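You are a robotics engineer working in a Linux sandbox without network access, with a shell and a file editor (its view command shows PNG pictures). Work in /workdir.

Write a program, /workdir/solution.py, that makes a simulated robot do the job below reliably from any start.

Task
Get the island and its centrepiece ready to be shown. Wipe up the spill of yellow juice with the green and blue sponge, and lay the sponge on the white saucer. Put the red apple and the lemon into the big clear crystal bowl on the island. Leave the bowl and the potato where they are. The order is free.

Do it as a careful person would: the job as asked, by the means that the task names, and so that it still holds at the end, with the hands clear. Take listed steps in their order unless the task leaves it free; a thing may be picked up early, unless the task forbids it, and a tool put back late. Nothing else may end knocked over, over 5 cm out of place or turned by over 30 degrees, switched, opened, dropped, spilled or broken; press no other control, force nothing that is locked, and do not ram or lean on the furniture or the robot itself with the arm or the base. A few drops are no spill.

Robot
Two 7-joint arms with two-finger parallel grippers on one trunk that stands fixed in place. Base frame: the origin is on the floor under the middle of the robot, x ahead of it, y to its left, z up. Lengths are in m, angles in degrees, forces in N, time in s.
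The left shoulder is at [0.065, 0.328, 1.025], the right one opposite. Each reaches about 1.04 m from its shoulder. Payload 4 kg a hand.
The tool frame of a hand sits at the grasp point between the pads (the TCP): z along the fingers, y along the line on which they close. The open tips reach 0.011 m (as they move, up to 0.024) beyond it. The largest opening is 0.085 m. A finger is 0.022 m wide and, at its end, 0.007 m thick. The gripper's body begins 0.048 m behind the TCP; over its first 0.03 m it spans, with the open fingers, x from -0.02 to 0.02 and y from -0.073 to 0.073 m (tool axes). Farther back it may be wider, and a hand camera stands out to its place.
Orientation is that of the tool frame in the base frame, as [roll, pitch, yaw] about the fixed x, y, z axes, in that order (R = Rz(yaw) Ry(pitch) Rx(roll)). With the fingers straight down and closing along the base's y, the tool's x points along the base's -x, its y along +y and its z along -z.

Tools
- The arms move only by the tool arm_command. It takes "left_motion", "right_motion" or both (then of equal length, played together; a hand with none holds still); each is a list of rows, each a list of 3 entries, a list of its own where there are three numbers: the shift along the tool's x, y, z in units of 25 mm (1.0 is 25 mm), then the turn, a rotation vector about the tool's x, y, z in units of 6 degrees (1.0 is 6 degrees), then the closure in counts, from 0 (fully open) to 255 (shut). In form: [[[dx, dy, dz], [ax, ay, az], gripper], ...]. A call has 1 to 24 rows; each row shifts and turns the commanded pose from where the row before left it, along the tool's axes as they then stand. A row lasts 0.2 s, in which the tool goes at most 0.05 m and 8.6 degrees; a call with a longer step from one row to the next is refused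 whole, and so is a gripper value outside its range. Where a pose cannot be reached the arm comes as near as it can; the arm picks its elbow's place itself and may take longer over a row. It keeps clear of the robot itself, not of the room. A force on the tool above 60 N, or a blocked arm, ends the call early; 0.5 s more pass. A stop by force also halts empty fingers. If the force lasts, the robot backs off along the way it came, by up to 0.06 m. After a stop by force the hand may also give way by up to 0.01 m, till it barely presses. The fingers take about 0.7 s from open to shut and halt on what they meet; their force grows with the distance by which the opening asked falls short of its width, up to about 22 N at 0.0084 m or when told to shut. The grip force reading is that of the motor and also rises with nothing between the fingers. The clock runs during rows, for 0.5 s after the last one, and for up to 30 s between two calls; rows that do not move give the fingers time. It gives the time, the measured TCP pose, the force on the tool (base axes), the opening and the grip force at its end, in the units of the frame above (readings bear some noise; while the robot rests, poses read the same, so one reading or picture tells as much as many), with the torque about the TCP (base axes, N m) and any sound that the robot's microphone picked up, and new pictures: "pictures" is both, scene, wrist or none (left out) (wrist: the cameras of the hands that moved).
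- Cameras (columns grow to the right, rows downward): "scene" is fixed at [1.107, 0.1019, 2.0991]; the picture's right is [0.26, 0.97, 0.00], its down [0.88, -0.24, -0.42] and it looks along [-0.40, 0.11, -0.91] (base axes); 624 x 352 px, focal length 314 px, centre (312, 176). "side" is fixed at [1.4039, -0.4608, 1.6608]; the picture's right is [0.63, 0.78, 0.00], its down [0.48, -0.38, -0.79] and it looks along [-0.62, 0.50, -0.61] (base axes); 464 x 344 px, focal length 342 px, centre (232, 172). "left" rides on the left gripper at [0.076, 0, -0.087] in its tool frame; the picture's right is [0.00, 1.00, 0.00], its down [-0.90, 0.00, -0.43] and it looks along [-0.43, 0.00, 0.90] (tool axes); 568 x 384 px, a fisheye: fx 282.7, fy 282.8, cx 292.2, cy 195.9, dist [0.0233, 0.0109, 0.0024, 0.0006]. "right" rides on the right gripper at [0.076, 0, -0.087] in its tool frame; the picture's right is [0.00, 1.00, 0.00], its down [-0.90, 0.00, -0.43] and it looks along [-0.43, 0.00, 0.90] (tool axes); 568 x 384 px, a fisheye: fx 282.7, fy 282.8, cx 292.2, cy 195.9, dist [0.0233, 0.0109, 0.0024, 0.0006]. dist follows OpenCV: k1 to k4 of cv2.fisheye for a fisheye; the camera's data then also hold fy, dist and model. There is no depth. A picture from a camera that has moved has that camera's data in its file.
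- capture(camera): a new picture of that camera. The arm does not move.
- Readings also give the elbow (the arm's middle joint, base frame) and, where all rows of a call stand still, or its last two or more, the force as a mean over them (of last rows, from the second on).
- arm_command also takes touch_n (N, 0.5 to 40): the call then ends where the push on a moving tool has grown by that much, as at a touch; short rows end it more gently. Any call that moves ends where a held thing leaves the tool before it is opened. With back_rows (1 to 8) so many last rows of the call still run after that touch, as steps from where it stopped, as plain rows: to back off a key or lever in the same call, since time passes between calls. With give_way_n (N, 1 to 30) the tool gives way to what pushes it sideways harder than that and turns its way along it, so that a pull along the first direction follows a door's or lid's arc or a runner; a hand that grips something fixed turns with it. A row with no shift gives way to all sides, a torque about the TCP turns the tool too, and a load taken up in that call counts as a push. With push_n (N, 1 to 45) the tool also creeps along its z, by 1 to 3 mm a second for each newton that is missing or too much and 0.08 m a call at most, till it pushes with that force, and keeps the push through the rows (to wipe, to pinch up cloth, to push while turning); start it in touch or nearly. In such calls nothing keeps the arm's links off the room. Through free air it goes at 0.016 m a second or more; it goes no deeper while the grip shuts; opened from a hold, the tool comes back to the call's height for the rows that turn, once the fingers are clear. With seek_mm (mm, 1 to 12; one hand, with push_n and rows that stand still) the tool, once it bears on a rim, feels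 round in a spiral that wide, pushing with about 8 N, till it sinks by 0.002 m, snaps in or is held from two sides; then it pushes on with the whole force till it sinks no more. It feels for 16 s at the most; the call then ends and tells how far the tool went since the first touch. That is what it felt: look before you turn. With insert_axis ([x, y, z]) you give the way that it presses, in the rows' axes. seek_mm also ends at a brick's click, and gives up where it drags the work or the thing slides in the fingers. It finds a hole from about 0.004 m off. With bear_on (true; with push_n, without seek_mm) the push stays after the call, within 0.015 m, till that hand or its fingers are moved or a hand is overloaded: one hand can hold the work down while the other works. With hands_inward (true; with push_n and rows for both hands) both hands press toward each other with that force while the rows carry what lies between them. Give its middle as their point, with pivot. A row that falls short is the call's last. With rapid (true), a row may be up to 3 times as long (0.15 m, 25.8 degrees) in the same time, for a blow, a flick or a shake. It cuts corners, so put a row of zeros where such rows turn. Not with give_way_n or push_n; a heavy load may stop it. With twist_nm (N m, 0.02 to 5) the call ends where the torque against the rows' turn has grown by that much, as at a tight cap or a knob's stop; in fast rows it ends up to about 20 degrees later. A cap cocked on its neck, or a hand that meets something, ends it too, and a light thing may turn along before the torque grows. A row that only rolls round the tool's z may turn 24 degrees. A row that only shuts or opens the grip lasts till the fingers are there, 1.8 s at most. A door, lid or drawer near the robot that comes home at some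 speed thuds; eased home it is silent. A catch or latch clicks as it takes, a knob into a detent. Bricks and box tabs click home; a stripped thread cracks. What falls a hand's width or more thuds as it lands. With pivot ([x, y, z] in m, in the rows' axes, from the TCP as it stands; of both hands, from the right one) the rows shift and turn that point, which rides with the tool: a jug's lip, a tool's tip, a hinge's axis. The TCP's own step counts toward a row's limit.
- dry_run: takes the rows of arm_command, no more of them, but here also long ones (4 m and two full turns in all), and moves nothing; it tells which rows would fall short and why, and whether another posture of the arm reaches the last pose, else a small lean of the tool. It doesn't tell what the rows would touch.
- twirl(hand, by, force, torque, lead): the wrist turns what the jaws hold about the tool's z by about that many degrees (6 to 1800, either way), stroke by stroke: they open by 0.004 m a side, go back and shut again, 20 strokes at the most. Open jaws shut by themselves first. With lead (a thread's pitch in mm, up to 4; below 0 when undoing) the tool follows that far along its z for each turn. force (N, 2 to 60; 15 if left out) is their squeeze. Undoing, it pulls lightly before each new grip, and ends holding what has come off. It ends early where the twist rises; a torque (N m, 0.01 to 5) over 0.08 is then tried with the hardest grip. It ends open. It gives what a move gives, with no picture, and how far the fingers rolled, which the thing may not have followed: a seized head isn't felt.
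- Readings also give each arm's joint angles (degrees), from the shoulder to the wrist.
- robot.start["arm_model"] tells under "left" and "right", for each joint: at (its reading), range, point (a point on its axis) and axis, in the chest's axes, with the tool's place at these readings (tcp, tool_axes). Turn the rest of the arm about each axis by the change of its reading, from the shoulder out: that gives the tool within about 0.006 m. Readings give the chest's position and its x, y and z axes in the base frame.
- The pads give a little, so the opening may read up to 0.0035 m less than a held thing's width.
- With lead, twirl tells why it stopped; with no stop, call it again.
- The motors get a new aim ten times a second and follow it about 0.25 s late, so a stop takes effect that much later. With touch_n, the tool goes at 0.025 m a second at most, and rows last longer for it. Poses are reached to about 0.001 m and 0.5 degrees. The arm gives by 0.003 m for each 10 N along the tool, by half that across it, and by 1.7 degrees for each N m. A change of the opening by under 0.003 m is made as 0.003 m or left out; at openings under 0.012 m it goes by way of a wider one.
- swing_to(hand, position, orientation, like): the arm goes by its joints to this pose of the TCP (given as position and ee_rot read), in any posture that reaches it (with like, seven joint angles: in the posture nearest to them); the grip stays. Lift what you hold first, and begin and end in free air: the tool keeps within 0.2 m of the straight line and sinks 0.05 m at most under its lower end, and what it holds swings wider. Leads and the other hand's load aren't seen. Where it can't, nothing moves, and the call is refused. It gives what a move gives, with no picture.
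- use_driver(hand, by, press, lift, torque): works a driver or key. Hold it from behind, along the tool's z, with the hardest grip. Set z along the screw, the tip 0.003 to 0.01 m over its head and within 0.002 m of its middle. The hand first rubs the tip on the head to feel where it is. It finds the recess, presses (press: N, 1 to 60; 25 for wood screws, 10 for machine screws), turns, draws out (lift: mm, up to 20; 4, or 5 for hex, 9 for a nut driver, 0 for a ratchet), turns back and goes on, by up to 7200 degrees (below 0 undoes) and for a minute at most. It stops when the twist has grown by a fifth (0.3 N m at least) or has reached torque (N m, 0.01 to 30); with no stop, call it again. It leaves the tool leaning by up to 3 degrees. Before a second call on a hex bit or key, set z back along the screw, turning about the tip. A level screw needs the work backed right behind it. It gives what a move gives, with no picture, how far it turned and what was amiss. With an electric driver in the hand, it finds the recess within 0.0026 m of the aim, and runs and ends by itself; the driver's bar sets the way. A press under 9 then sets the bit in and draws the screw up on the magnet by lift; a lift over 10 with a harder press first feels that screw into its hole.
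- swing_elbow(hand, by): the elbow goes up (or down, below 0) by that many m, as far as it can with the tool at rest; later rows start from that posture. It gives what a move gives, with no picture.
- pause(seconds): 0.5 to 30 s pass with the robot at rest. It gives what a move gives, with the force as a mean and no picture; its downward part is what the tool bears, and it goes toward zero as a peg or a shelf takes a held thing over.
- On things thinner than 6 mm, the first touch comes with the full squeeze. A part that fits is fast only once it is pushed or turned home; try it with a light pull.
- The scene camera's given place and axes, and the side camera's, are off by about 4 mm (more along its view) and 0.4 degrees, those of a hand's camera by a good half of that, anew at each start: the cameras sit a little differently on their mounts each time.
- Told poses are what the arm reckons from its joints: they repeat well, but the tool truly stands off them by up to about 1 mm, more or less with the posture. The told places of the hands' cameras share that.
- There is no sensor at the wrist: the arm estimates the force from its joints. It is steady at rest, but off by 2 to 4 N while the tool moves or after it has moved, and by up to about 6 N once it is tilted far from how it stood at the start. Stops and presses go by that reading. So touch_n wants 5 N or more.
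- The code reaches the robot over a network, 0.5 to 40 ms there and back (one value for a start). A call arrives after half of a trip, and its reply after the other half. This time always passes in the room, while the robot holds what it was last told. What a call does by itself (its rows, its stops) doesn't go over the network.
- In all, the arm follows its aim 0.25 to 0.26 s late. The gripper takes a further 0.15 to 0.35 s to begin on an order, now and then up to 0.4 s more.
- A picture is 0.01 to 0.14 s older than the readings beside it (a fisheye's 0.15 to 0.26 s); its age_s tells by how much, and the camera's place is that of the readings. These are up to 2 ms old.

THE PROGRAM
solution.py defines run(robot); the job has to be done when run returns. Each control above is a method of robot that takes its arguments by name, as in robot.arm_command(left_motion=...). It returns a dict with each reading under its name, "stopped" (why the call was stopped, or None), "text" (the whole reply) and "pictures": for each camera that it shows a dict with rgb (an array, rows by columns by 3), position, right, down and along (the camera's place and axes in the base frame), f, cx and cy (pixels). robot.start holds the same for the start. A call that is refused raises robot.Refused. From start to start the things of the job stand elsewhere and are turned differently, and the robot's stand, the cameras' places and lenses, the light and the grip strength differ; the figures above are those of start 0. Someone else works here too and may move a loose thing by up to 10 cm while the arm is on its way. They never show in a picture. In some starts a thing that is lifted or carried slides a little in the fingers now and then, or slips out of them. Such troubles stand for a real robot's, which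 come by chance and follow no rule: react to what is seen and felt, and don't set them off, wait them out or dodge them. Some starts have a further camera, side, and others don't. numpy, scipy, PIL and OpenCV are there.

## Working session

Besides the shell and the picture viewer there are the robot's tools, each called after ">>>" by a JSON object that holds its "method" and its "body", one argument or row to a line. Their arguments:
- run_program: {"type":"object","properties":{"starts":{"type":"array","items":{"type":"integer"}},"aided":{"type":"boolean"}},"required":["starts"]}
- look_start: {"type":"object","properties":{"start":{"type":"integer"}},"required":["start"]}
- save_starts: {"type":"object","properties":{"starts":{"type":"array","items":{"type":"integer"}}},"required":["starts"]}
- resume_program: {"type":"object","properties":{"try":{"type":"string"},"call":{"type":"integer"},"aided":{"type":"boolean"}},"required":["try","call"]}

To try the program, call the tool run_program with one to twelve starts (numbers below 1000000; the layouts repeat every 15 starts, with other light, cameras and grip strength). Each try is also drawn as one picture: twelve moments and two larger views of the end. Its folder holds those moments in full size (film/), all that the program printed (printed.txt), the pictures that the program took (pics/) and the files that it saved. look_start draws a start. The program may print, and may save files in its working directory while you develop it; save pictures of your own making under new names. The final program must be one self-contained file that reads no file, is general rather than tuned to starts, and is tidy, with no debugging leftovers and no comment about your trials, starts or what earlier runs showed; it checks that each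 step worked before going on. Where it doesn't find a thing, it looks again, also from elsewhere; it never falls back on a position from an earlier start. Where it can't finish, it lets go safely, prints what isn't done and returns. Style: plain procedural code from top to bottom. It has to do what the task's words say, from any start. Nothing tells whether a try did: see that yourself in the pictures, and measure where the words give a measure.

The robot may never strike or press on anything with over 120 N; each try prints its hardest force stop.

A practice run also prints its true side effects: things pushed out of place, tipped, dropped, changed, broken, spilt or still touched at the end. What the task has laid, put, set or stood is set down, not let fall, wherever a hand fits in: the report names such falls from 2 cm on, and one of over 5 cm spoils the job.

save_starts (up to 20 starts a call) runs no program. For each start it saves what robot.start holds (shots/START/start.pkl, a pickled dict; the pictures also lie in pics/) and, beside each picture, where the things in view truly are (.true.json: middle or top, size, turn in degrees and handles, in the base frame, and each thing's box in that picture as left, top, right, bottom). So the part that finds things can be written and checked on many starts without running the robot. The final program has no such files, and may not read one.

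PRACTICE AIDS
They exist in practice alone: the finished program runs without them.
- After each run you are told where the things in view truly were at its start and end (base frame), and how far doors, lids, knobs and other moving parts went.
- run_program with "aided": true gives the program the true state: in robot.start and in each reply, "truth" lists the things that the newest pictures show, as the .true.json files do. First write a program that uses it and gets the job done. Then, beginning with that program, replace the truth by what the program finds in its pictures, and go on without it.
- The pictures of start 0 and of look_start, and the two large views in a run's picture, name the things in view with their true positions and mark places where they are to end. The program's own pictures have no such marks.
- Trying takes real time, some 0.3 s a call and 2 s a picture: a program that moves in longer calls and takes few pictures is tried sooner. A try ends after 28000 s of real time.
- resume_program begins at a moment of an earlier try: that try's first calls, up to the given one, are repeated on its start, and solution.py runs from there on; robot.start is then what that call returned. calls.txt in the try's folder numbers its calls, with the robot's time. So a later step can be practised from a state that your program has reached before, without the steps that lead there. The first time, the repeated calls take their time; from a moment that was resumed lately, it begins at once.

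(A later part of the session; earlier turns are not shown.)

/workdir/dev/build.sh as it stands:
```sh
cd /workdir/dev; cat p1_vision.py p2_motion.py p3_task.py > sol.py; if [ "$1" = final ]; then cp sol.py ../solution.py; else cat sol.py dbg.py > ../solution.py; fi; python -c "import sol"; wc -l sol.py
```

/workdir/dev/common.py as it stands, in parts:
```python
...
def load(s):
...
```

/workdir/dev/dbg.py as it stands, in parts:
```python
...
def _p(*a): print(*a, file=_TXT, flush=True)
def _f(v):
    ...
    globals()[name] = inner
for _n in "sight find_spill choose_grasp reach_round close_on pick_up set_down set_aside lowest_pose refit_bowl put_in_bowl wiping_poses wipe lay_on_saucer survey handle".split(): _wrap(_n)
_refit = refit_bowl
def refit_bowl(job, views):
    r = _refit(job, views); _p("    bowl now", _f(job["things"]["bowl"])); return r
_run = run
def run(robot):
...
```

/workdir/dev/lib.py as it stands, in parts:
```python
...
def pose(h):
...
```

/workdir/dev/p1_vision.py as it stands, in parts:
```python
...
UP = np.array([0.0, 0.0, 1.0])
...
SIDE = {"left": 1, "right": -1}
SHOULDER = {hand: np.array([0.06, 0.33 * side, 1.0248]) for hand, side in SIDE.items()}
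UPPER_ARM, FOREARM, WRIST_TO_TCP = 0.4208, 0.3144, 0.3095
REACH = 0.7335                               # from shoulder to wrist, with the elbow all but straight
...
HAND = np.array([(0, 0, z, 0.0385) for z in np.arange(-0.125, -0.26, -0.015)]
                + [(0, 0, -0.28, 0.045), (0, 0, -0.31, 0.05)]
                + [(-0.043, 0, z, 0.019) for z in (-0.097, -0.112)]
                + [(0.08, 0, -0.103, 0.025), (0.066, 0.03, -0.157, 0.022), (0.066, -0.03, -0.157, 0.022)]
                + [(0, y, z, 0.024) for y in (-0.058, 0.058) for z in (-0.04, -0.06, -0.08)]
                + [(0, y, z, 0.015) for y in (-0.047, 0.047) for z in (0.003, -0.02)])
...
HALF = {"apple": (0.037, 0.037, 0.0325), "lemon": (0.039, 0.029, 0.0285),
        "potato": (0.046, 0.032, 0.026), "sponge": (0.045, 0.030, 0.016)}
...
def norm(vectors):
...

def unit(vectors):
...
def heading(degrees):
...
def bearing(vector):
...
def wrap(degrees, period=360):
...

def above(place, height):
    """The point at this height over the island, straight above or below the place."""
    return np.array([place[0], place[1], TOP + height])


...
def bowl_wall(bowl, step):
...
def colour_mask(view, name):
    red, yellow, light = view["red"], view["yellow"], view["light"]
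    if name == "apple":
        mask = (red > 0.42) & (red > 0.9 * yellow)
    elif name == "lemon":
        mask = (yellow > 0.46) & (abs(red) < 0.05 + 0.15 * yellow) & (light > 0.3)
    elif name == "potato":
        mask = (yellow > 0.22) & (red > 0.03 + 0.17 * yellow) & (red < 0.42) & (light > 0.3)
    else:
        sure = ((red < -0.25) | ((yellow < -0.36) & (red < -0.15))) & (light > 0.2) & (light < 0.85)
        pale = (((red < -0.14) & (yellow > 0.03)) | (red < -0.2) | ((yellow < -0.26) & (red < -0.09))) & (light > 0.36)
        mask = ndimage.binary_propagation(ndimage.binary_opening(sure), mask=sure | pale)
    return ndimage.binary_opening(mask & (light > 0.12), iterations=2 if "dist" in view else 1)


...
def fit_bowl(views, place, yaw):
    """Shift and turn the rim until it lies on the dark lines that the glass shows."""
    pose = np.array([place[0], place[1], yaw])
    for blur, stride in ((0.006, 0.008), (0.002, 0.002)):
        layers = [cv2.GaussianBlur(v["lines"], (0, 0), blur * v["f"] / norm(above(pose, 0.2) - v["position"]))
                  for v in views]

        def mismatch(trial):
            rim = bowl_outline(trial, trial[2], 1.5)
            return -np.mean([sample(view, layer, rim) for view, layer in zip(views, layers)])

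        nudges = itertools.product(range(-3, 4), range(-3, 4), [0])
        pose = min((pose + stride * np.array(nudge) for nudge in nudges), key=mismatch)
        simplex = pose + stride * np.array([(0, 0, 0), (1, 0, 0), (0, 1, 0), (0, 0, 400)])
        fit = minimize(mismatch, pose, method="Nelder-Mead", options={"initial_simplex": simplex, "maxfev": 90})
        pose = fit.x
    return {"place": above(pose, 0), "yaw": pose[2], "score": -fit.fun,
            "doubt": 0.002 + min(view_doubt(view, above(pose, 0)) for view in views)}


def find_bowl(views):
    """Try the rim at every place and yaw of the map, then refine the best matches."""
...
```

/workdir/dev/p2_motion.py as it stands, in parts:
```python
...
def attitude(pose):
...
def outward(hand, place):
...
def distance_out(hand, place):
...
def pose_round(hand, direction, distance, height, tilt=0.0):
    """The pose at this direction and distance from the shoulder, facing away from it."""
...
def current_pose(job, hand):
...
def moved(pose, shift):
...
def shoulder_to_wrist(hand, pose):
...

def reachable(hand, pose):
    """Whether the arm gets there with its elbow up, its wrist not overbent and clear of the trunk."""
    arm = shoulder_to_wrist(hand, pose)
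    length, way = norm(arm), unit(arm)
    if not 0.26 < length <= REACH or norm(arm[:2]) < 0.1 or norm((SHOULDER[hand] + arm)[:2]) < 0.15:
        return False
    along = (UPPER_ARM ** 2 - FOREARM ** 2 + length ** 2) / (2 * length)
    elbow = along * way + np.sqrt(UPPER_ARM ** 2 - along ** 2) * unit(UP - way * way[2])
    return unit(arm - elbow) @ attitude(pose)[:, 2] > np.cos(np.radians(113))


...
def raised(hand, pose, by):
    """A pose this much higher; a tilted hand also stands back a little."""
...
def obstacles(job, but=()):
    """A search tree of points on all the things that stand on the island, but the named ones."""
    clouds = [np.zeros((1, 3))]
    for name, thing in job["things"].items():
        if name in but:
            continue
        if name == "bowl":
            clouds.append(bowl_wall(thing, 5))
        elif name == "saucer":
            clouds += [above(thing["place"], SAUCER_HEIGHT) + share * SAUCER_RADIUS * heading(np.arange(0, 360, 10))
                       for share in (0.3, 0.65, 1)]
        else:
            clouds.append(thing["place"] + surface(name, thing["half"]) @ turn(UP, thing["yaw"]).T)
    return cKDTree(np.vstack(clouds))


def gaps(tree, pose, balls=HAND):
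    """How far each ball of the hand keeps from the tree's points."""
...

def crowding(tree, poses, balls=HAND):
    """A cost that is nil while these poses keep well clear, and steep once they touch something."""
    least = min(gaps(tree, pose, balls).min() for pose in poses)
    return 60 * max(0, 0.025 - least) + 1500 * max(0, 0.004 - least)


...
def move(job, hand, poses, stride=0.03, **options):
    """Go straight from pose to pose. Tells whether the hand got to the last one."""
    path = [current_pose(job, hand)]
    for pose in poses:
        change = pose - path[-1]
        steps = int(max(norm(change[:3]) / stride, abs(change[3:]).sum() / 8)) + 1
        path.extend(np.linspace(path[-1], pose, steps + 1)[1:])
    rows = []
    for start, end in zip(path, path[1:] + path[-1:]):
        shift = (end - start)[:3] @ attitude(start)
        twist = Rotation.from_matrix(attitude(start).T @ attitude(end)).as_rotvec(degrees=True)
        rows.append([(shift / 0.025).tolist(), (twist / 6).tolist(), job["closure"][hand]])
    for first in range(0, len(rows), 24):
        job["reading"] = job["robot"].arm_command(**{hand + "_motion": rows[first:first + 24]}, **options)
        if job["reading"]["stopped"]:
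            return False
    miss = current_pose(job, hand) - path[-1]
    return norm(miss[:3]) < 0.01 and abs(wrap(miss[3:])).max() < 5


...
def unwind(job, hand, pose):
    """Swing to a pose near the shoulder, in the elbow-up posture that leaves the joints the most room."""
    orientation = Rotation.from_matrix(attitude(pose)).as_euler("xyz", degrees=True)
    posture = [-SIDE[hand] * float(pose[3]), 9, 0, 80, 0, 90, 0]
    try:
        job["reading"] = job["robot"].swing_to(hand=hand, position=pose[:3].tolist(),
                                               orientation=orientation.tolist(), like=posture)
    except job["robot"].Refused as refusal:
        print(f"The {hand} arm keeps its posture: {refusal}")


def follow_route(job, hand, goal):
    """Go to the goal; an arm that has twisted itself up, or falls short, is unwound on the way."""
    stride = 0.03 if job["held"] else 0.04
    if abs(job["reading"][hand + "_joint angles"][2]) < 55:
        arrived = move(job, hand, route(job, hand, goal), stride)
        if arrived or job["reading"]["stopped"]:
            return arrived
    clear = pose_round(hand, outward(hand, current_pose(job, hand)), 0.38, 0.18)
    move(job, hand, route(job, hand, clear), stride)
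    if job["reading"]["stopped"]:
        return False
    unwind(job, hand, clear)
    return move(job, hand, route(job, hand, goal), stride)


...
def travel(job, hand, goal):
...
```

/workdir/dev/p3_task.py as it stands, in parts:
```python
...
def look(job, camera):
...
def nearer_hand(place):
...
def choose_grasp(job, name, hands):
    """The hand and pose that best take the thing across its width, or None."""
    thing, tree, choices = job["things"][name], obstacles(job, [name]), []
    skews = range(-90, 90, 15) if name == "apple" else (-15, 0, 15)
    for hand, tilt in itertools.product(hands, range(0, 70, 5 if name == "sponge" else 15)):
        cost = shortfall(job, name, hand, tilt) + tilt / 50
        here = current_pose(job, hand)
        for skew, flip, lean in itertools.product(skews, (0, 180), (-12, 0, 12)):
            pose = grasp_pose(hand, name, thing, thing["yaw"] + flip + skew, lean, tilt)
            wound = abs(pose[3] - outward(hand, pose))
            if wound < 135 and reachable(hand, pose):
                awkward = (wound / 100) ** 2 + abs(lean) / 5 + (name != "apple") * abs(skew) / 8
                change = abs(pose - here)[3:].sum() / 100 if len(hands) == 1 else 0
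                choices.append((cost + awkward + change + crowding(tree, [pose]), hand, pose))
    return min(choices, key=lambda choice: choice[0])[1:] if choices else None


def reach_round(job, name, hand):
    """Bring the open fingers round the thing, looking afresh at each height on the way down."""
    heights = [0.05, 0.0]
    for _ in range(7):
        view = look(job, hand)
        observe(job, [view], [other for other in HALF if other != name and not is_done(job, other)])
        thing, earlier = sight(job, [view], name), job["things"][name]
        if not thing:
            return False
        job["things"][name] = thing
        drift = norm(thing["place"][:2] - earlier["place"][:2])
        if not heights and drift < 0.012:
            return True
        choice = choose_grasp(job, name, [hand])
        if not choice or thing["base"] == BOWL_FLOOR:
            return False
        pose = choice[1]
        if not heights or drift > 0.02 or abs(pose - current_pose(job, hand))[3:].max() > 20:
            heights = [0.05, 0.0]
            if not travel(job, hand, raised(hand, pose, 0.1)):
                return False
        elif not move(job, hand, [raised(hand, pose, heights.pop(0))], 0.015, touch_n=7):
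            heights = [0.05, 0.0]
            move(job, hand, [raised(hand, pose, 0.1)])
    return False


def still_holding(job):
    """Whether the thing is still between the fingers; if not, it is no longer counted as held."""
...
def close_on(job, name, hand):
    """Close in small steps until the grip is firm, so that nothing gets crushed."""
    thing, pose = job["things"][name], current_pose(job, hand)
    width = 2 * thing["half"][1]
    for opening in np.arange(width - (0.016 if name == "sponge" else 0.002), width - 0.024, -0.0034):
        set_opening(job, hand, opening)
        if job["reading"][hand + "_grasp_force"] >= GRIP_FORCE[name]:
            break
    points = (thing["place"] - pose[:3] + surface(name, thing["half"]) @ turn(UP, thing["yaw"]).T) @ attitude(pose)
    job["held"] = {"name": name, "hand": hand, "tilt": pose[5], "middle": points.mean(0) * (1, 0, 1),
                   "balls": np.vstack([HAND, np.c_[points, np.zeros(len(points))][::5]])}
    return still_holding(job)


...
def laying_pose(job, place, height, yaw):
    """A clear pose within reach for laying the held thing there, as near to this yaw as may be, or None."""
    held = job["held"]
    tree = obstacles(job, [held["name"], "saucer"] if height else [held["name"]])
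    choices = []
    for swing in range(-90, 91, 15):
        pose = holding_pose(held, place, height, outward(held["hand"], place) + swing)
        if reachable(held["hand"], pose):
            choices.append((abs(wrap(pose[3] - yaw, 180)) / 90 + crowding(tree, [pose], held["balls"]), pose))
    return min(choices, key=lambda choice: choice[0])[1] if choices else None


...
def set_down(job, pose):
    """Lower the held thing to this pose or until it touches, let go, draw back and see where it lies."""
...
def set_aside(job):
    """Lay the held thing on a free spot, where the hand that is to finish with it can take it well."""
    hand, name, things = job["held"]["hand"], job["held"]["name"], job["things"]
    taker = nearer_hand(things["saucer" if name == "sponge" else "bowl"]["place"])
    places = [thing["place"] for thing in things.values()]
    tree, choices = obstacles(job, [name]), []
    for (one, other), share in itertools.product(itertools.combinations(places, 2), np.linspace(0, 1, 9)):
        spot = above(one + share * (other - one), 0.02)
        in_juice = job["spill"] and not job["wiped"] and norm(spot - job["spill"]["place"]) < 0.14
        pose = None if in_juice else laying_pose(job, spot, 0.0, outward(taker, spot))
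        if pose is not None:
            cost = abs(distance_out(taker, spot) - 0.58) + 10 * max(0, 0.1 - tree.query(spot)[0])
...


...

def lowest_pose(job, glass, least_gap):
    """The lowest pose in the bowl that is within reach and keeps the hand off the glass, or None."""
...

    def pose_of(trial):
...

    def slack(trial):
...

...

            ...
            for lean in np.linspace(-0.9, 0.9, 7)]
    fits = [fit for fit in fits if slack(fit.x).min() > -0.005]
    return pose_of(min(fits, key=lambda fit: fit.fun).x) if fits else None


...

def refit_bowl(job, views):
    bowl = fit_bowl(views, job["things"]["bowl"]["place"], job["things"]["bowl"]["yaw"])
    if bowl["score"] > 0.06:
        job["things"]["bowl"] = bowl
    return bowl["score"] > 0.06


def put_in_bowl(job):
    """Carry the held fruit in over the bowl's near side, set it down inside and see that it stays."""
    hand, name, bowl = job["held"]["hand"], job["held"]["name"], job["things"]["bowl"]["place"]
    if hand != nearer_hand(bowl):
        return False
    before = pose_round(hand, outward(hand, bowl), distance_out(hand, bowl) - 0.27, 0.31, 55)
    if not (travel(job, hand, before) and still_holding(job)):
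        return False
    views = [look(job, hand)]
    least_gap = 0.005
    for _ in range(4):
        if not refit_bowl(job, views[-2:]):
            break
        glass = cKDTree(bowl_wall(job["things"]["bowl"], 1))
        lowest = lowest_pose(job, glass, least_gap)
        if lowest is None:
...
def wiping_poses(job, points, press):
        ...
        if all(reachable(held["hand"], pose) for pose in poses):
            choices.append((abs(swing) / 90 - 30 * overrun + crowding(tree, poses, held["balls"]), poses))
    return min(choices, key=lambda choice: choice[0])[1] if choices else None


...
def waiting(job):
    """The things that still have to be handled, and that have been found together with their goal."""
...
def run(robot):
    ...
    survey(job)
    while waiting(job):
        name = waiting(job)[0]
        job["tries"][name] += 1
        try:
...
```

```bash
cd /workdir; grep -n "swing\|keeps" runs/010_start17/log.txt runs/010_start17/printed.txt | cut -c1-260; grep -n "#1[0-9] " runs/010_start17/log.txt | cut -c1-220; grep -h "swing" runs/009*/log.txt runs/010*/log.txt 2>/dev/null| grep -v "#[12] " | cut -c1-200; cat dev/ev7.py; cat dev/ev6.py; cat dev/ev2.py
```

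```text
runs/010_start17/log.txt:1:  #1 swing l n0 g  t8.2 [0.126, 0.704, 1.15] [80.0, -0.0, 0.0] F [-0.2, 0.0, 1.5] w 0.0853 0.1 q [-81, 9, -1, 78, 0, 94, 0] 
runs/010_start17/log.txt:2:  #2 swing r n0 g  t16.3 [0.126, -0.705, 1.15] [-80.0, 0.0, 0.0] F [-0.4, 0.3, -0.8] w 0.0853 0.1 q [-80, 9, 1, 78, 0, 93, 1] 
runs/010_start17/log.txt:144:  #78 swing l n0 g  t186.9 [0.307, 0.041, 1.105] [-49.0, -0.0, -0.0] F [-1.2, 2.0, 1.1] w 0.0713 0.1 q [44, 10, -7, 85, 1, 86, -1] 
runs/010_start17/printed.txt:1:The left arm keeps its posture: it found no way there; nothing moved
runs/010_start17/printed.txt:2:The left arm keeps its posture: it found no way there; nothing moved
runs/010_start17/printed.txt:3:The left arm keeps its posture: it found no way there; nothing moved
runs/010_start17/printed.txt:4:The left arm keeps its posture: it found no way there; nothing moved
runs/010_start17/printed.txt:5:The left arm keeps its posture: it found no way there; nothing moved
25:  #10 capture left {'spo': [0.3, 0.223, 0.941], 'sau': [0.399, -0.068, 0.935], 'app': [0.456, 0.511, 0.958], 'cry': [1.0, 0.18, 1.07], 'lem': [0.351, 0.401, 0.953]}
28:  #11 arm_c l n2 g87  t32.0 [0.35, 0.401, 0.956] [69.0, -0.0, 0.0] F [-1.5, -0.8, 1.9] w 0.0567 1.2 q [-38, 7, -26, 118, 4, 55, -59] 
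29:  #12 arm_c l n2 g97  t33.3 [0.351, 0.401, 0.956] [70.0, -0.0, 0.0] F [-1.1, -1.1, 2.2] w 0.0556 6.9 q [-38, 7, -26, 118, 4, 55, -59] 
30:  #13 arm_c l n2 g107  t34.6 [0.351, 0.401, 0.957] [70.0, -0.0, 0.0] F [-1.6, -1.1, 4.8] w 0.0548 14.2 q [-38, 7, -26, 118, 4, 56, -60] 
32:  #14 arm_c l n6 g107  t36.3 [0.35, 0.401, 1.016] [69.0, -0.0, 0.0] F [0.4, 0.4, -1.9] w 0.0548 13.3 q [-39, 2, -25, 111, 1, 67, -56] 
34:  #15 arm_c l n24 g107  t41.6 [0.732, 0.223, 1.235] [-9.0, -0.0, 55.0] F [-3.1, -0.7, -2.0] w 0.0548 13.9 q [-22, 21, -46, 76, 35, 36, -24] 
35:  #16 arm_c l n1 g107  t42.3 [0.732, 0.224, 1.235] [-9.0, -0.0, 55.0] F [-2.9, -0.8, -2.0] w 0.0548 13.7 q [-22, 21, -46, 76, 35, 36, -24] 
36:  #17 capture left {'spo': [0.3, 0.223, 0.941], 'sau': [0.399, -0.068, 0.935], 'app': [0.456, 0.511, 0.958], 'cry': [1.0, 0.18, 1.07], 'lem': [0.735, 0.223, 1.233]}
40:  #18 arm_c l n14 g107  t47.3 [0.983, 0.201, 1.236] [-20.0, 22.0, 64.0] F [-2.5, 0.0, -1.7] w 0.0548 13.9 q [5, 61, -46, 9, 46, 48, 21] 
41:  #19 capture left {'spo': [0.3, 0.223, 0.941], 'sau': [0.399, -0.068, 0.935], 'app': [0.456, 0.511, 0.958], 'cry': [1.0, 0.18, 1.07], 'lem': [0.986, 0.2, 1.234]}
  #58 swing r n0 g  t146.7 [0.325, -0.057, 1.105] [46.0, -0.0, -0.0] F [0.4, 1.1, -0.6] w 0.0455 4.5 q [43, 9, -4, 85, 0, 86, 0] 
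  #16 swing l n0 g  t44.3 [0.343, 0.077, 1.105] [-42.0, 0.0, 0.0] F [1.6, -0.2, -1.0] w 0.0553 11.1 q [40, 9, -2, 86, 0, 85, 0] 
  #66 swing r n0 g  t173.5 [0.358, -0.093, 1.106] [38.0, -0.0, -0.0] F [-1.9, -1.1, -1.1] w 0.0452 4.6 q [36, 9, -3, 85, 1, 86, -1] 
  #78 swing l n0 g  t186.9 [0.307, 0.041, 1.105] [-49.0, -0.0, -0.0] F [-1.2, 2.0, 1.1] w 0.0713 0.1 q [44, 10, -7, 85, 1, 86, -1] 
  #16 swing l n0 g  t46.1 [0.343, 0.077, 1.106] [-42.0, 0.0, 0.0] F [0.6, -0.1, -2.2] w 0.0557 9.1 q [39, 9, -3, 86, 1, 85, 0] 
  #58 swing r n0 g  t146.6 [0.296, -0.032, 1.104] [52.0, -0.0, 0.0] F [3.4, -1.0, -0.5] w 0.046 5.1 q [49, 9, -4, 86, 1, 85, 0] 
from rv import *
import re,os
def one(run):
    run=os.path.basename(run);R,L,F=index(run);txt=open(R+('/log.txt' if os.path.exists(R+'/log.txt') else '/printed.txt')).read().split('\n');o=run[4:]+' '
    for cam in SIDE:
        E=[mount_error(pic(f'{R}/pics/000_{cam}.json'))]
        for n,f in F.items():
            rd=[r for r in L if r['n']<=n and 'left_position' in r][-1]
            if cam in f.split('/')[-1] and rd[cam+'_gripper_width']>.0835 and rd[cam+'_position'][2]>1.0: E.append(mount_error(pic(f)))
        if len(E)>1: E=np.array(E)*1000;m=np.median(E,0);o+='%s m%s dev%s '%(cam[0],m.round().astype(int),norm(E-m).round().astype(int)[:8])
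    cap=None;done=set()
    for l in txt:
        m=re.match(r'  #(\d+) capture',l)
        if m: cap=int(m[1])
        if l.startswith('    bowl now') and 'b' not in done:
            done.add('b');b=eval(l[13:]);v=view(run,cap)
            wrong=[fit_bowl([v],np.array(b['place'])+.08*heading(a),b['yaw']) for a in(0,90,180,270)]
            g=find_bowl([v])
            o+='|bowl %.2f wrong %.2f glob %s '%(b['score'],max([w['score'] for w in wrong if norm(w['place']-b['place'])>.01]+[0]),g and int(1000*norm(g['place']-b['place'])))
        if l.startswith('find_spill') and 'place' in l: sp=np.array(eval(re.search(r"'place': (\[.*?\])",l)[1]));c0=cap
        if l.startswith('wipe [') and 'w' not in done:
            done.add('w');ims=[]
            for c in(c0,cap):
                v=view(run,c);wet,shown=juice_map(v);off=norm(MAP-sp[:2]);ims.append(bgr(v)[:150,190:400])
                o+='|wet %d shown %.2f '%((wet&(off<.09)).sum(),shown[off<.05].mean())
            im=np.vstack(ims);cv2.putText(im,run[9:],(2,15),0,.5,(0,0,255))
    return o,im
if __name__=='__main__':
    from multiprocessing import Pool
    cv2.setNumThreads(1);ims=[]
    for o,im in Pool(2).imap(one,sorted(sum([glob.glob('/workdir/runs/'+a) for a in sys.argv[1:]],[]))): print(o);ims.append(im)
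    while len(ims)%6: ims.append(ims[0]*0)
    cv2.imwrite('o.png',np.vstack([np.hstack(ims[i:i+6]) for i in range(0,len(ims),6)]))
from common import load
from sol import *
def one(s):
    d,t=load(s);o=[]
    for c in d['pictures']:
        S=saucer_scores(make_view(d['pictures'][c],d));k=norm(MAP-t['saucer']['centre'][:2])<.05
        o.append((s,c,round(float(S[k].max()),2),round(float(S[~k].max()),2),MAP[~k][S[~k].argmax()].round(2).tolist()))
    return o
if __name__=='__main__':
    from multiprocessing import Pool
    cv2.setNumThreads(1);R=[x for o in Pool(2).imap(one,range(80)) for x in o]
    for c in('scene','side','left','right'):
        L=[r for r in R if r[1]==c];print(c,'true low',[(r[0],r[2]) for r in sorted(L,key=lambda r:r[2])[:8]] if c=='scene' else '','false high',[(r[0],r[3],r[4]) for r in sorted(L,key=lambda r:-r[3])[:6]])
from ev import *
import collections
def one(s):
    d,t=load(s);out=[]
    for c in cams:
        V=[make_view(d['pictures'][c],d,mount_error(d['pictures'][c]) if c in SIDE else (0,0,0))]
        for n in HALF:
            f=find_thing(V,n)
            if f is None or n not in t: continue
            y=f['yaw']
            if n=='lemon': y=t[n]['yaw']
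            if n=='sponge': k=np.array(t[n]['corners'])[:,:2];y=bearing(max((k[1]-k[0],k[2]-k[1]),key=norm))
            out.append((n,s,c,int(norm(f['place'][:2]-t[n]['centre'][:2])*1000),int(wrap(f['yaw']-y,180)),round(float(f['doubt'])*1000,1)))
        f=find_saucer(V,{})
        if f: out.append(('saucer',s,c,int(norm(f['place'][:2]-t['saucer']['centre'][:2])*1000),0,0))
        f=find_spill(V)
        if f: out.append(('spill',s,c,int(norm(f['place'][:2]-SP[t['crystal bowl']['centre'][1]])*1000),0,int(len(f['points'])*.16)))
    return out
if __name__=='__main__':
    from multiprocessing import Pool
    cv2.setNumThreads(1);D=collections.defaultdict(list)
    for o in Pool(2).imap(one,eval(sys.argv[2])):
        for x in o: D[x[0]].append(x[1:])
    for n,L in D.items():
        a=np.array([x[2:] for x in L]);print(n,len(L),'err pct',np.percentile(a[:,0],[50,90]),'worst',sorted(L,key=lambda x:-x[2])[:7])
        if n in HALF:
            for lo,hi in((0,3),(3,4.5),(4.5,7),(7,20)):
                k=(a[:,2]>=lo)&(a[:,2]<hi)
                if k.any(): print('    doubt',lo,hi,k.sum(),'err med/max',np.median(a[k,0]),a[k,0].max(),'yaw max',abs(a[k,1]).max())
```

```bash
cd /workdir/dev; mkdir -p bak; cp p1_vision.py p2_motion.py p3_task.py bak/
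python - <<'EOF'
import re
def sub(f,a,b):
    s=open(f).read(); assert s.count(a)==1,(f,a,s.count(a)); open(f,'w').write(s.replace(a,b))
f='p2_motion.py'
sub(f,'''def reachable(hand, pose):
    """Whether the arm gets there with its elbow up, its wrist not overbent and clear of the trunk."""
    arm = shoulder_to_wrist(hand, pose)
    length, way = norm(arm), unit(arm)
    if not 0.26 < length <= REACH or norm(arm[:2]) < 0.1 or norm((SHOULDER[hand] + arm)[:2]) < 0.15:
        return False
    along = (UPPER_ARM ** 2 - FOREARM ** 2 + length ** 2) / (2 * length)
    elbow = along * way + np.sqrt(UPPER_ARM ** 2 - along ** 2) * unit(UP - way * way[2])
    return unit(arm - elbow) @ attitude(pose)[:, 2] > np.cos(np.radians(113))
''','''def shoulder_to_elbow(arm):
    """Where the elbow is, at its highest, while the wrist is this far from the shoulder."""
    length, way = norm(arm), unit(arm)
    along = (UPPER_ARM ** 2 - FOREARM ** 2 + length ** 2) / (2 * length)
    return along * way + np.sqrt(UPPER_ARM ** 2 - along ** 2) * unit(UP - way * way[2])


def reachable(hand, pose):
    """Whether the arm gets there with its elbow up, its wrist not overbent and clear of the trunk."""
    arm = shoulder_to_wrist(hand, pose)
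    if not 0.26 < norm(arm) <= REACH or norm(arm[:2]) < 0.1 or norm((SHOULDER[hand] + arm)[:2]) < 0.15:
        return False
    return unit(arm - shoulder_to_elbow(arm)) @ attitude(pose)[:, 2] > np.cos(np.radians(113))


def unstretched(hand, pose):
    """The pose, with the wrist drawn straight back if the arm is too short for it."""
    arm = shoulder_to_wrist(hand, pose)
    return moved(pose, -max(0, norm(arm) - REACH - 0.001) * unit(arm))
''')
sub(f,"path.extend(np.linspace(path[-1], pose, steps + 1)[1:])","path += [unstretched(hand, step) for step in np.linspace(path[-1], pose, steps + 1)[1:]]")
sub(f,'''    posture = [-SIDE[hand] * float(pose[3]), 9, 0, 80, 0, 90, 0]
''','''    upper_arm = unit(shoulder_to_elbow(shoulder_to_wrist(hand, pose)))
    pitch = np.degrees(np.arcsin(upper_arm @ heading(pose[3])))
    posture = np.array([-SIDE[hand] * pose[3], pitch, 0, 90 - pitch, 0, 90, 0]).tolist()
''')
sub(f,'''    if abs(job["reading"][hand + "_joint angles"][2]) < 55:
''','''    if abs(job["reading"][hand + "_joint angles"][2]) < 50:
''')
sub(f,'''    clear = pose_round(hand, outward(hand, current_pose(job, hand)), 0.38, 0.18)
''','''    leaning_back = job["reading"][hand + "_joint angles"][1] < 0
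    direction = SIDE[hand] * max(-45, SIDE[hand] * outward(hand, current_pose(job, hand)))
    clear = pose_round(hand, direction, 0.24 if leaning_back else 0.42, 0.18)
''')
f='p1_vision.py'
sub(f,'''        mask = (yellow > 0.46) & (abs(red) < 0.05 + 0.15 * yellow) & (light > 0.3)
''','''        mask = (yellow > 0.46) & (abs(red) < 0.05 + 0.15 * yellow) & (light > 0.3)
        mask = ndimage.binary_propagation(ndimage.binary_opening(mask & (yellow > 0.62)), mask=mask)
''')
sub(f,'''(red > 0.03 + 0.17 * yellow)''','''(red > (0.115 if "dist" in view else 0.075))''')
sub(f,"range(-3, 4), range(-3, 4), [0]","range(-4, 5), range(-4, 5), [0]")
f='p3_task.py'
sub(f,'''    fits = [fit for fit in fits if slack(fit.x).min() > -0.005]
    return pose_of(min(fits, key=lambda fit: fit.fun).x) if fits else None
''','''    here = current_pose(job, held["hand"])
    choices = [(fit.fun + abs(pose_of(fit.x) - here)[3:].sum() / 1000, pose_of(fit.x))
               for fit in fits if slack(fit.x).min() > -0.005]
    return cheapest(choices)
''')
EOF
grep -n "key=lambda" p2_motion.py p3_task.py; cat ev.py; cat col5.py | head -40
```

```text
p3_task.py:71:    return min(SIDE, key=lambda hand: distance_out(hand, place))
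p3_task.py:107:    return min(choices, key=lambda choice: choice[0])[1:] if choices else None
p3_task.py:189:    return min(choices, key=lambda choice: choice[0])[1] if choices else None
p3_task.py:219:    pose = min(choices, key=lambda choice: choice[0])[1]
p3_task.py:266:    return min(ways, key=lambda way: way[0])[1]
p3_task.py:340:    return min(choices, key=lambda choice: choice[0])[1] if choices else None
import sys,time
from common import load
from p1_vision import *
SP={0.41:(0.56,0.0),0.18:(0.44,0.15),-0.37:(0.40,-0.40)}
cams=sys.argv[1].split(',')
def one(s):
    d,t=load(s);t0=time.time();V=[make_view(d['pictures'][c],d) for c in cams];o='%2d '%s
    for n in HALF:
        f=find_thing(V,n)
        if f is None: o+='%s NONE       | '%n[:2];continue
        e=norm(f['place'][:2]-t[n]['centre'][:2])*1000 if n in t else -1
        y=f['yaw']
        if n=='lemon': y=t[n]['yaw']
        if n=='sponge': c=np.array(t[n]['corners'])[:,:2];y=bearing(max((c[1]-c[0],c[2]-c[1]),key=norm))
        o+='%s %3d %3d d%2d| '%(n[:2],e,wrap(f['yaw']-y,180),f['doubt']*1000)
    f=find_saucer(V,{});o+='sau NONE    ' if f is None else 'sau %3d %.2f'%(norm(f['place'][:2]-t['saucer']['centre'][:2])*1000,f['score'])
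    b=t['crystal bowl']
    if 'scene' in cams or 'side' in cams:
        f=find_bowl([v for v in V if 'dist' not in v]);o+='|bowl NONE' if f is None else '|bowl %3d %2d %.2f'%(norm(f['place'][:2]-b['centre'][:2])*1000,wrap(f['yaw']-b['yaw'],180),f['score'])
    f=find_spill(V);o+='|sp NONE' if f is None else '|sp %3d %2d'%(norm(f['place'][:2]-SP[b['centre'][1]])*1000,len(f['points'])*.16)
    return o+' %.0fs'%(time.time()-t0)
if __name__=='__main__':
    from multiprocessing import Pool
    cv2.setNumThreads(1)
    for o in Pool(2).imap(one,eval(sys.argv[2])): print(o)
from common import *
from sol import *
def one(s):
    d,t=load(s);out=[]
    for c in d['pictures']:
        v=make_view(d['pictures'][c],d)
        for n in ('lemon','apple','sponge'):
            m=colour_mask(v,n)
            for o in outlines(m):
                p=hit(v,rays(v,o.mean(0)),.03)
                if norm(p[:2])>1.6: continue
                k=np.zeros(m.shape,np.uint8);cv2.fillConvexPoly(k,o,1);k=m&(k>0);f=fit_outline(v,o,n,HALF[n],0)
                out.append((n,bool(norm(p[:2]-t[n]['centre'][:2])<.07),c,s,round(float(np.percentile(v['yellow' if n=='lemon' else 'red'][k],70)),2),round(float(f['doubt'])*1000),p[:2].round(2).tolist()))
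    return out
if __name__=='__main__':
    from multiprocessing import Pool
    cv2.setNumThreads(1);R=[x for o in Pool(2).imap(one,range(80)) for x in o]
    for n in('lemon','apple','sponge'):
        print(n,'true lowest',[r[2:6] for r in sorted((r for r in R if r[0]==n and r[1] and r[5]<15),key=lambda r:abs(r[4]))[:6]])
        F=[r for r in R if r[0]==n and not r[1]];print('   false',len(F),[r[2:] for r in sorted(F,key=lambda r:r[5])[:7]])
```

```bash
cd /workdir/dev
cat > ed.py <<'EOF'
def sub(f,a,b):
    s=open(f).read(); assert s.count(a)==1,(f,a,s.count(a)); open(f,'w').write(s.replace(a,b))
EOF
python - <<'EOF'
from ed import sub
f='p1_vision.py'
sub(f,'''def above(place, height):''','''def cheapest(choices):
    """Of (cost, choice) pairs, the choice that costs least, or None."""
    return min(choices, key=lambda pair: pair[0])[1] if choices else None


def above(place, height):''')
f='p2_motion.py'
sub(f,'''            clouds.append(bowl_wall(thing, 5))
''','''            clouds += [bowl_wall(thing, 5) + margin for margin in 0.02 * heading(np.arange(0, 360, 90))]
''')
sub(f,'''def crowding(tree, poses, balls=HAND):
    """A cost that is nil while these poses keep well clear, and steep once they touch something."""
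    least = min(gaps(tree, pose, balls).min() for pose in poses)
    return 60 * max(0, 0.025 - least) + 1500 * max(0, 0.004 - least)
''','''def clearance(tree, poses, balls=HAND):
    return min(gaps(tree, pose, balls).min() for pose in poses)


def crowding(gap):
    """A cost that is nil while the hand keeps well clear, and steep once it touches something."""
    return 60 * max(0, 0.025 - gap) + 1500 * max(0, 0.004 - gap)
''')
f='p3_task.py'
sub(f,'''    skews = range(-90, 90, 15) if name == "apple" else (-15, 0, 15)
''','''    skews = {"apple": range(-90, 90, 15), "lemon": range(-30, 31, 15), "sponge": range(-15, 16, 15)}[name]
''')
sub(f,'''            if wound < 135 and reachable(hand, pose):
                awkward = (wound / 100) ** 2 + abs(lean) / 5 + (name != "apple") * abs(skew) / 8
                change = abs(pose - here)[3:].sum() / 100 if len(hands) == 1 else 0
                choices.append((cost + awkward + change + crowding(tree, [pose]), hand, pose))
    return min(choices, key=lambda choice: choice[0])[1:] if choices else None
''','''            if wound > 135 or not reachable(hand, pose):
                continue
            gap = clearance(tree, [pose, raised(hand, pose, 0.05), raised(hand, pose, 0.1)])
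            if gap > -0.008:
                awkward = (wound / 100) ** 2 + abs(lean) / 5 + (name != "apple") * abs(skew) / 8
                change = abs(pose - here)[3:].sum() / 100 if len(hands) == 1 else 0
                choices.append((cost + awkward + change + crowding(gap), (hand, pose)))
    return cheapest(choices)
''')
sub(f,'''    heights = [0.05, 0.0]
    for _ in range(7):''','''    height = 0.1
    for _ in range(8):''')
sub(f,'''        if not heights and drift < 0.012:''','''        if height == 0 and drift < 0.012:''')
sub(f,'''        if not heights or drift > 0.02 or abs(pose - current_pose(job, hand))[3:].max() > 20:
            heights = [0.05, 0.0]
            if not travel(job, hand, raised(hand, pose, 0.1)):
                return False
        elif not move(job, hand, [raised(hand, pose, heights.pop(0))], 0.015, touch_n=7):
            heights = [0.05, 0.0]
            move(job, hand, [raised(hand, pose, 0.1)])
    return False
''','''        in_line = height > 0 and drift < 0.02 and abs(pose - current_pose(job, hand))[3:].max() < 20
        descent = [raised(hand, pose, height), raised(hand, pose, height - 0.05)]
        if in_line and move(job, hand, descent, 0.015, touch_n=7):
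            height -= 0.05
        elif travel(job, hand, raised(hand, pose, 0.1)):
            height = 0.1
        else:
            return False
    return False
''')
sub(f,'''"hand": hand, "tilt": pose[5], "middle"''','''"hand": hand, "grasp": pose, "tilt": pose[5], "middle"''')
sub(f,'''            choices.append((abs(wrap(pose[3] - yaw, 180)) / 90 + crowding(tree, [pose], held["balls"]), pose))
    return min(choices, key=lambda choice: choice[0])[1] if choices else None
''','''            gap = clearance(tree, [pose], held["balls"])
            choices.append((abs(wrap(pose[3] - yaw, 180)) / 90 + crowding(gap), pose))
    return cheapest(choices)
''')
sub(f,'''    tree, choices = obstacles(job, [name]), []
    for (one''','''    tree, choices = obstacles(job, [name]), [(np.inf, job["held"]["grasp"])]
    for (one''')
sub(f,'''    pose = min(choices, key=lambda choice: choice[0])[1]
    travel(job, hand, raised(hand, pose, 0.04))
    set_down(job, pose)
''','''    pose = cheapest(choices)
    travel(job, hand, raised(hand, pose, 0.04))
    if still_holding(job):
        set_down(job, pose)
''')
sub(f,"return min(ways, key=lambda way: way[0])[1]","return cheapest(ways)")
sub(f,'''            choices.append((abs(swing) / 90 - 30 * overrun + crowding(tree, poses, held["balls"]), poses))
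    return min(choices, key=lambda choice: choice[0])[1] if choices else None
''','''            choices.append((abs(swing) / 90 - 30 * overrun + crowding(clearance(tree, poses, held["balls"])), poses))
    return cheapest(choices)
''')
sub(f,'''def refit_bowl(job, views):
    bowl = fit_bowl(views, job["things"]["bowl"]["place"], job["things"]["bowl"]["yaw"])
    if bowl["score"] > 0.06:
        job["things"]["bowl"] = bowl
    return bowl["score"] > 0.06


''','')
sub(f,'''    hand, name, bowl = job["held"]["hand"], job["held"]["name"], job["things"]["bowl"]["place"]
    if hand != nearer_hand(bowl):
        return False
    before = pose_round(hand, outward(hand, bowl), distance_out(hand, bowl) - 0.27, 0.31, 55)
    if not (travel(job, hand, before) and still_holding(job)):
        return False
    views = [look(job, hand)]
    least_gap = 0.005
    for _ in range(4):
        if not refit_bowl(job, views[-2:]):
            break
        glass = cKDTree(bowl_wall(job["things"]["bowl"], 1))
''','''    hand, name, bowl = job["held"]["hand"], job["held"]["name"], job["things"]["bowl"]
    if hand != nearer_hand(bowl["place"]):
        return False
    before = pose_round(hand, outward(hand, bowl["place"]), distance_out(hand, bowl["place"]) - 0.27, 0.31, 55)
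    if not (travel(job, hand, before) and still_holding(job)):
        return False
    bowl = find_bowl([look(job, "scene")]) or bowl
    views = [look(job, hand)]
    least_gap = 0.005
    for _ in range(4):
        bowl = job["things"]["bowl"] = fit_bowl(views[-2:], bowl["place"], bowl["yaw"])
        glass = cKDTree(bowl_wall(bowl, 1))
''')
sub(f,'''        name = waiting(job)[0]
''','''        name = cheapest([(job["tries"][name] // 3, name) for name in waiting(job)])
''')
f='dbg.py'
sub(f,"lowest_pose refit_bowl","lowest_pose")
sub(f,'''_refit = refit_bowl
def refit_bowl(job, views):
    r = _refit(job, views); _p("    bowl now", _f(job["things"]["bowl"])); return r
''','''_low = lowest_pose
def lowest_pose(job, *a):
    _p("    bowl now", _f(job["things"]["bowl"])); return _low(job, *a)
''')
sub(f,'"sight find_spill','"sight find_bowl find_spill')
EOF
sh build.sh
cat common.py
cat > ev8.py <<'EOF'
# grasp choices from truth for all layouts
from common import load
from sol import *
import time
SP={0.41:(0.56,0.0),0.18:(0.44,0.15),-0.37:(0.40,-0.40)}
def mk(s):
    d,t=load(s);T={}
    for n in HALF:
        y=t[n].get('yaw',0)
        if n=='sponge': c=np.array(t[n]['corners'])[:,:2];y=bearing(max((c[1]-c[0],c[2]-c[1]),key=norm))
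        T[n]=dict(place=above(t[n]['centre'],HALF[n][2]),yaw=y,half=HALF[n],base=0.)
    b=t['crystal bowl'];T['bowl']=dict(place=above(b['centre'],0),yaw=b['yaw']);T['saucer']=dict(place=above(t['saucer']['centre'],.01))
    return dict(reading=d,things=T,spill=dict(place=above(SP[b['centre'][1]],0)),wiped=False,held=None)
if __name__=='__main__':
  for s in range(15):
    job=mk(s);o='%2d '%s
    for n in('lemon','apple','sponge'):
        t0=time.time();h,p=choose_grasp(job,n,list(SIDE));tr=obstacles(job,[n])
        o+='|%s %s %s gap %d %.1fs'%(n[0],h[0],p[3:].round().astype(int),1000*clearance(tr,[p]),time.time()-t0)
        del job['things'][n]
    print(o)
EOF
python ev8.py
```

```text
1016 sol.py
import pickle,json,numpy as np,cv2
def load(s):
    d=pickle.load(open(f'/workdir/shots/{s}/start.pkl','rb'))
    t={}
    for c in d['pictures']:
        for x in json.load(open(f'/workdir/shots/{s}/pics/000_{c}.true.json'))['things']: t[x['name']]=x
    return d,t
def proj(c,P):
    P=np.asarray(P,float)-np.asarray(c['position'])
    x=P@np.asarray(c['right']);y=P@np.asarray(c['down']);z=P@np.asarray(c['along'])
    if c.get('model')=='fisheye':
        r=np.hypot(x,y)+1e-12;t=np.arctan2(r,z);k=c['dist']
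        td=t*(1+k[0]*t**2+k[1]*t**4+k[2]*t**6+k[3]*t**8)
        return np.stack([c['cx']+c['f']*td*x/r,c['cy']+c['fy']*td*y/r],-1)
    return np.stack([c['cx']+c['f']*x/z,c['cy']+c['f']*y/z],-1)Traceback (most recent call last):
  File "/workdir/dev/ev8.py", line 16, in <module>
    job=mk(s);o='%2d '%s
  File "/workdir/dev/ev8.py", line 9, in mk
    y=t[n].get('yaw',0)
      ~^^^
KeyError: 'potato'
```

```bash
cd /workdir/dev; sed -i 's/    for n in HALF:\n        y/XX/; s/        y=t\[n\].get/        if n not in t: continue\n        y=t[n].get/' ev8.py; python ev8.py; python col5.py; python ev2.py scene 'range(80)'
```

```text
 0 |l l [66  0  0] gap 117 0.4s|a l [0 0 0] gap 65 0.5s|s r [61  0 55] gap 205 0.6s
 1 |l l [87  0 15] gap 25 0.3s|a l [22  0  0] gap 237 0.5s|s r [30  0  5] gap 168 0.6s
 2 |l l [67  0  0] gap 67 0.2s|a l [23  0  0] gap 228 0.4s|s l [-70   0   0] gap 166 0.4s
 3 |l r [42  0  0] gap 255 0.3s|a r [26  0  0] gap 290 0.7s|s r [32  0  0] gap 35 0.4s
 4 |l r [53  0  0] gap 108 0.4s|a r [40  0  0] gap 50 0.6s|s r [-29   0   0] gap 283 0.4s
 5 |l l [-32   0   0] gap 34 0.2s|a l [-42   0   0] gap 89 0.8s|s r [50  0 20] gap 256 0.5s
 6 |l l [-76   0   0] gap 111 0.3s|a l [20  0  0] gap 279 0.5s|s l [-6  0  0] gap 63 0.3s
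 7 |l l [31  0  0] gap 138 0.2s|a l [-11   0   0] gap 81 0.5s|s r [-53   0   5] gap 169 0.5s
 8 |l r [72  0  0] gap 105 0.3s|a r [9 0 0] gap 255 0.6s|s r [-78   0  25] gap 225 0.1s
 9 |l l [95  0  0] gap 126 0.3s|a l [-28   0   0] gap 403 0.8s|s r [32  0 60] gap 50 0.2s
10 |l r [17  0  0] gap 38 0.1s|a r [24  0  0] gap 312 0.7s|s r [-45   0   0] gap 113 0.1s
11 |l l [38  0  0] gap 310 0.1s|a l [-29   0   0] gap 135 0.8s|s r [97  0  5] gap 93 0.5s
12 |l r [14  0  0] gap 112 0.2s|a r [29  0  0] gap 285 0.9s|s r [18  0  0] gap 81 0.2s
13 |l l [-58   0   0] gap 42 0.2s|a l [-28   0   0] gap 164 0.8s|s r [-20   0  10] gap 262 0.4s
14 |l r [107   0   0] gap 182 0.2s|a r [29  0  0] gap 271 0.9s|s r [-84   0   0] gap 103 0.3s
lemon true lowest [('scene', 52, 0.77, 7), ('scene', 57, 0.77, 8), ('right', 10, 0.78, 4), ('right', 14, 0.78, 6), ('scene', 75, 0.78, 8), ('scene', 0, 0.79, 11)]
   false 1 [('scene', 70, 0.94, 20, [1.01, -0.44])]
apple true lowest [('scene', 34, 0.71, 12), ('scene', 6, 0.81, 10), ('scene', 40, 0.83, 9), ('scene', 21, 0.84, 10), ('scene', 32, 0.84, 11), ('scene', 59, 0.85, 10)]
   false 0 []
sponge true lowest [('left', 50, -0.18, 10), ('left', 35, -0.19, 11), ('left', 52, -0.21, 12), ('left', 5, -0.22, 10), ('right', 36, -0.22, 5), ('left', 66, -0.22, 9)]
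   false 4 [('right', 12, -0.22, 35, [0.54, -0.49]), ('side', 52, -0.16, 50, [0.16, -0.97]), ('side', 41, -0.13, 179, [-0.31, -0.47]), ('side', 41, -0.26, 398, [-0.99, -0.91])]
apple 80 err pct [ 7. 13.] worst [(1, 'scene', 22, 0, 8.0), (7, 'scene', 20, 0, 9.0), (22, 'scene', 20, 0, 8.5), (55, 'scene', 19, 0, 8.7), (18, 'scene', 18, 0, 13.3), (4, 'scene', 15, 0, 8.3), (64, 'scene', 15, 0, 8.2)]
    doubt 7 20 80 err med/max 7.0 22.0 yaw max 0.0
lemon 80 err pct [ 7.  14.2] worst [(1, 'scene', 22, 0, 6.2), (22, 'scene', 22, -3, 8.0), (18, 'scene', 20, -9, 7.9), (55, 'scene', 18, -1, 7.1), (64, 'scene', 18, 1, 6.5), (4, 'scene', 17, 0, 6.7), (7, 'scene', 17, -11, 9.7)]
    doubt 4.5 7 17 err med/max 8.0 22.0 yaw max 7.0
    doubt 7 20 63 err med/max 7.0 22.0 yaw max 16.0
sponge 75 err pct [ 8. 15.] worst [(1, 'scene', 31, 0, 8.2), (22, 'scene', 20, 2, 10.7), (40, 'scene', 19, 0, 11.4), (55, 'scene', 18, 1, 9.2), (32, 'scene', 17, 1, 12.9), (4, 'scene', 16, 0, 8.1), (7, 'scene', 16, 0, 7.1)]
    doubt 4.5 7 12 err med/max 6.0 12.0 yaw max 1.0
    doubt 7 20 63 err med/max 9.0 31.0 yaw max 4.0
saucer 80 err pct [ 8. 15.] worst [(1, 'scene', 30, 0, 0), (4, 'scene', 23, 0, 0), (22, 'scene', 19, 0, 0), (7, 'scene', 18, 0, 0), (40, 'scene', 18, 0, 0), (55, 'scene', 17, 0, 0), (42, 'scene', 15, 0, 0)]
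spill 80 err pct [ 9.5 18. ] worst [(22, 'scene', 32, 0, 36), (19, 'scene', 29, 0, 14), (1, 'scene', 23, 0, 52), (64, 'scene', 21, 0, 38), (40, 'scene', 20, 0, 51), (4, 'scene', 19, 0, 34), (55, 'scene', 19, 0, 48)]
potato 39 err pct [ 7.  13.4] worst [(1, 'scene', 22, 0, 8.9), (4, 'scene', 21, 0, 10.0), (64, 'scene', 16, 0, 9.6), (18, 'scene', 15, 0, 7.8), (19, 'scene', 13, 0, 12.4), (32, 'scene', 13, 0, 9.1), (59, 'scene', 13, 0, 10.4)]
    doubt 4.5 7 8 err med/max 5.5 9.0 yaw max 0.0
    doubt 7 20 31 err med/max 8.0 22.0 yaw max 0.0
```

```bash
cd /workdir/dev; python - <<'EOF'
from common import load
import collections
for s in range(30):
    d,t=load(s);print(s,len(d['pictures']),[ (n,t[n].get('size')) for n in t if n not in('apple','lemon','sponge','saucer','crystal bowl')], [k for k in d if 'task' in k])
print(d.keys()); print(d['text'][:300])
EOF
```

```text
0 4 [] []
1 4 [('potato', [0.092, 0.064, 0.052])] []
2 4 [('potato', [0.092, 0.064, 0.052])] []
3 4 [('potato', [0.092, 0.064, 0.052])] []
4 4 [('potato', [0.092, 0.064, 0.052])] []
5 4 [] []
6 4 [('potato', [0.092, 0.064, 0.052])] []
7 4 [] []
8 4 [] []
9 4 [] []
10 4 [] []
11 4 [('potato', [0.092, 0.064, 0.052])] []
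12 4 [] []
13 4 [] []
14 4 [('potato', [0.092, 0.064, 0.052])] []
15 4 [] []
16 4 [('potato', [0.092, 0.064, 0.052])] []
17 4 [('potato', [0.092, 0.064, 0.052])] []
18 4 [('potato', [0.092, 0.064, 0.052])] []
19 4 [('potato', [0.092, 0.064, 0.052])] []
20 4 [] []
21 4 [('potato', [0.092, 0.064, 0.052])] []
22 4 [] []
23 4 [] []
24 4 [] []
25 4 [] []
26 4 [('potato', [0.092, 0.064, 0.052])] []
27 4 [] []
28 4 [] []
29 4 [('potato', [0.092, 0.064, 0.052])] []
dict_keys(['stopped', 'text', 'time_s', 'left_position', 'left_ee_rot', 'left_contact_force', 'left_moment', 'left_gripper_width', 'left_grasp_force', 'left_joint angles', 'left_elbow', 'right_position', 'right_ee_rot', 'right_contact_force', 'right_moment', 'right_gripper_width', 'right_grasp_force', 'right_joint angles', 'right_elbow', 'chest position', 'chest axes', 'pictures', 'arm_model'])
time_s: 0.0
left_position: [0.3738, 0.3356, 1.129]
left_ee_rot: [180.0, 0.0, -180.0]
left_contact_force: [0.0, 0.0, 0.0]
left_moment: [0.0, 0.0, 0.0]
left_gripper_width: 0.0853
left_grasp_force: 0.1
left_joint angles: [-107.6, -17.4, -80.7, 89.8, -17.2, 92.9, -153.5]
left_elbow: [0.0898, 0.201, 1.42
```

```bash
cd /workdir; for r in runs/009_start{0,5} runs/010_start{7,8,9,10,12,13}; do echo $r $(grep -o "'pot': \[[^]]*\]" $r/log.txt $r/printed.txt 2>/dev/null| sort | uniq -c | head -2); done; ls runs/009_start0; grep -l potato start0/pics/* shots/0/pics/*
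```

```text
runs/009_start0 10 runs/009_start0/printed.txt:'pot': [0.988, 0.083, 0.951]
runs/009_start5 14 runs/009_start5/printed.txt:'pot': [0.807, -0.098, 0.951]
runs/010_start7 15 runs/010_start7/log.txt:'pot': [0.746, -0.09, 0.951]
runs/010_start8 8 runs/010_start8/log.txt:'pot': [0.689, -0.64, 0.951]
runs/010_start9 8 runs/010_start9/log.txt:'pot': [0.96, 0.054, 0.951]
runs/010_start10 11 runs/010_start10/log.txt:'pot': [0.676, -0.64, 0.951]
runs/010_start12 8 runs/010_start12/log.txt:'pot': [0.662, -0.64, 0.951]
runs/010_start13 11 runs/010_start13/log.txt:'pot': [0.798, -0.107, 0.951]
calls.jsonl
calls.txt
film
film.png
pics
printed.txt
solution.py
```

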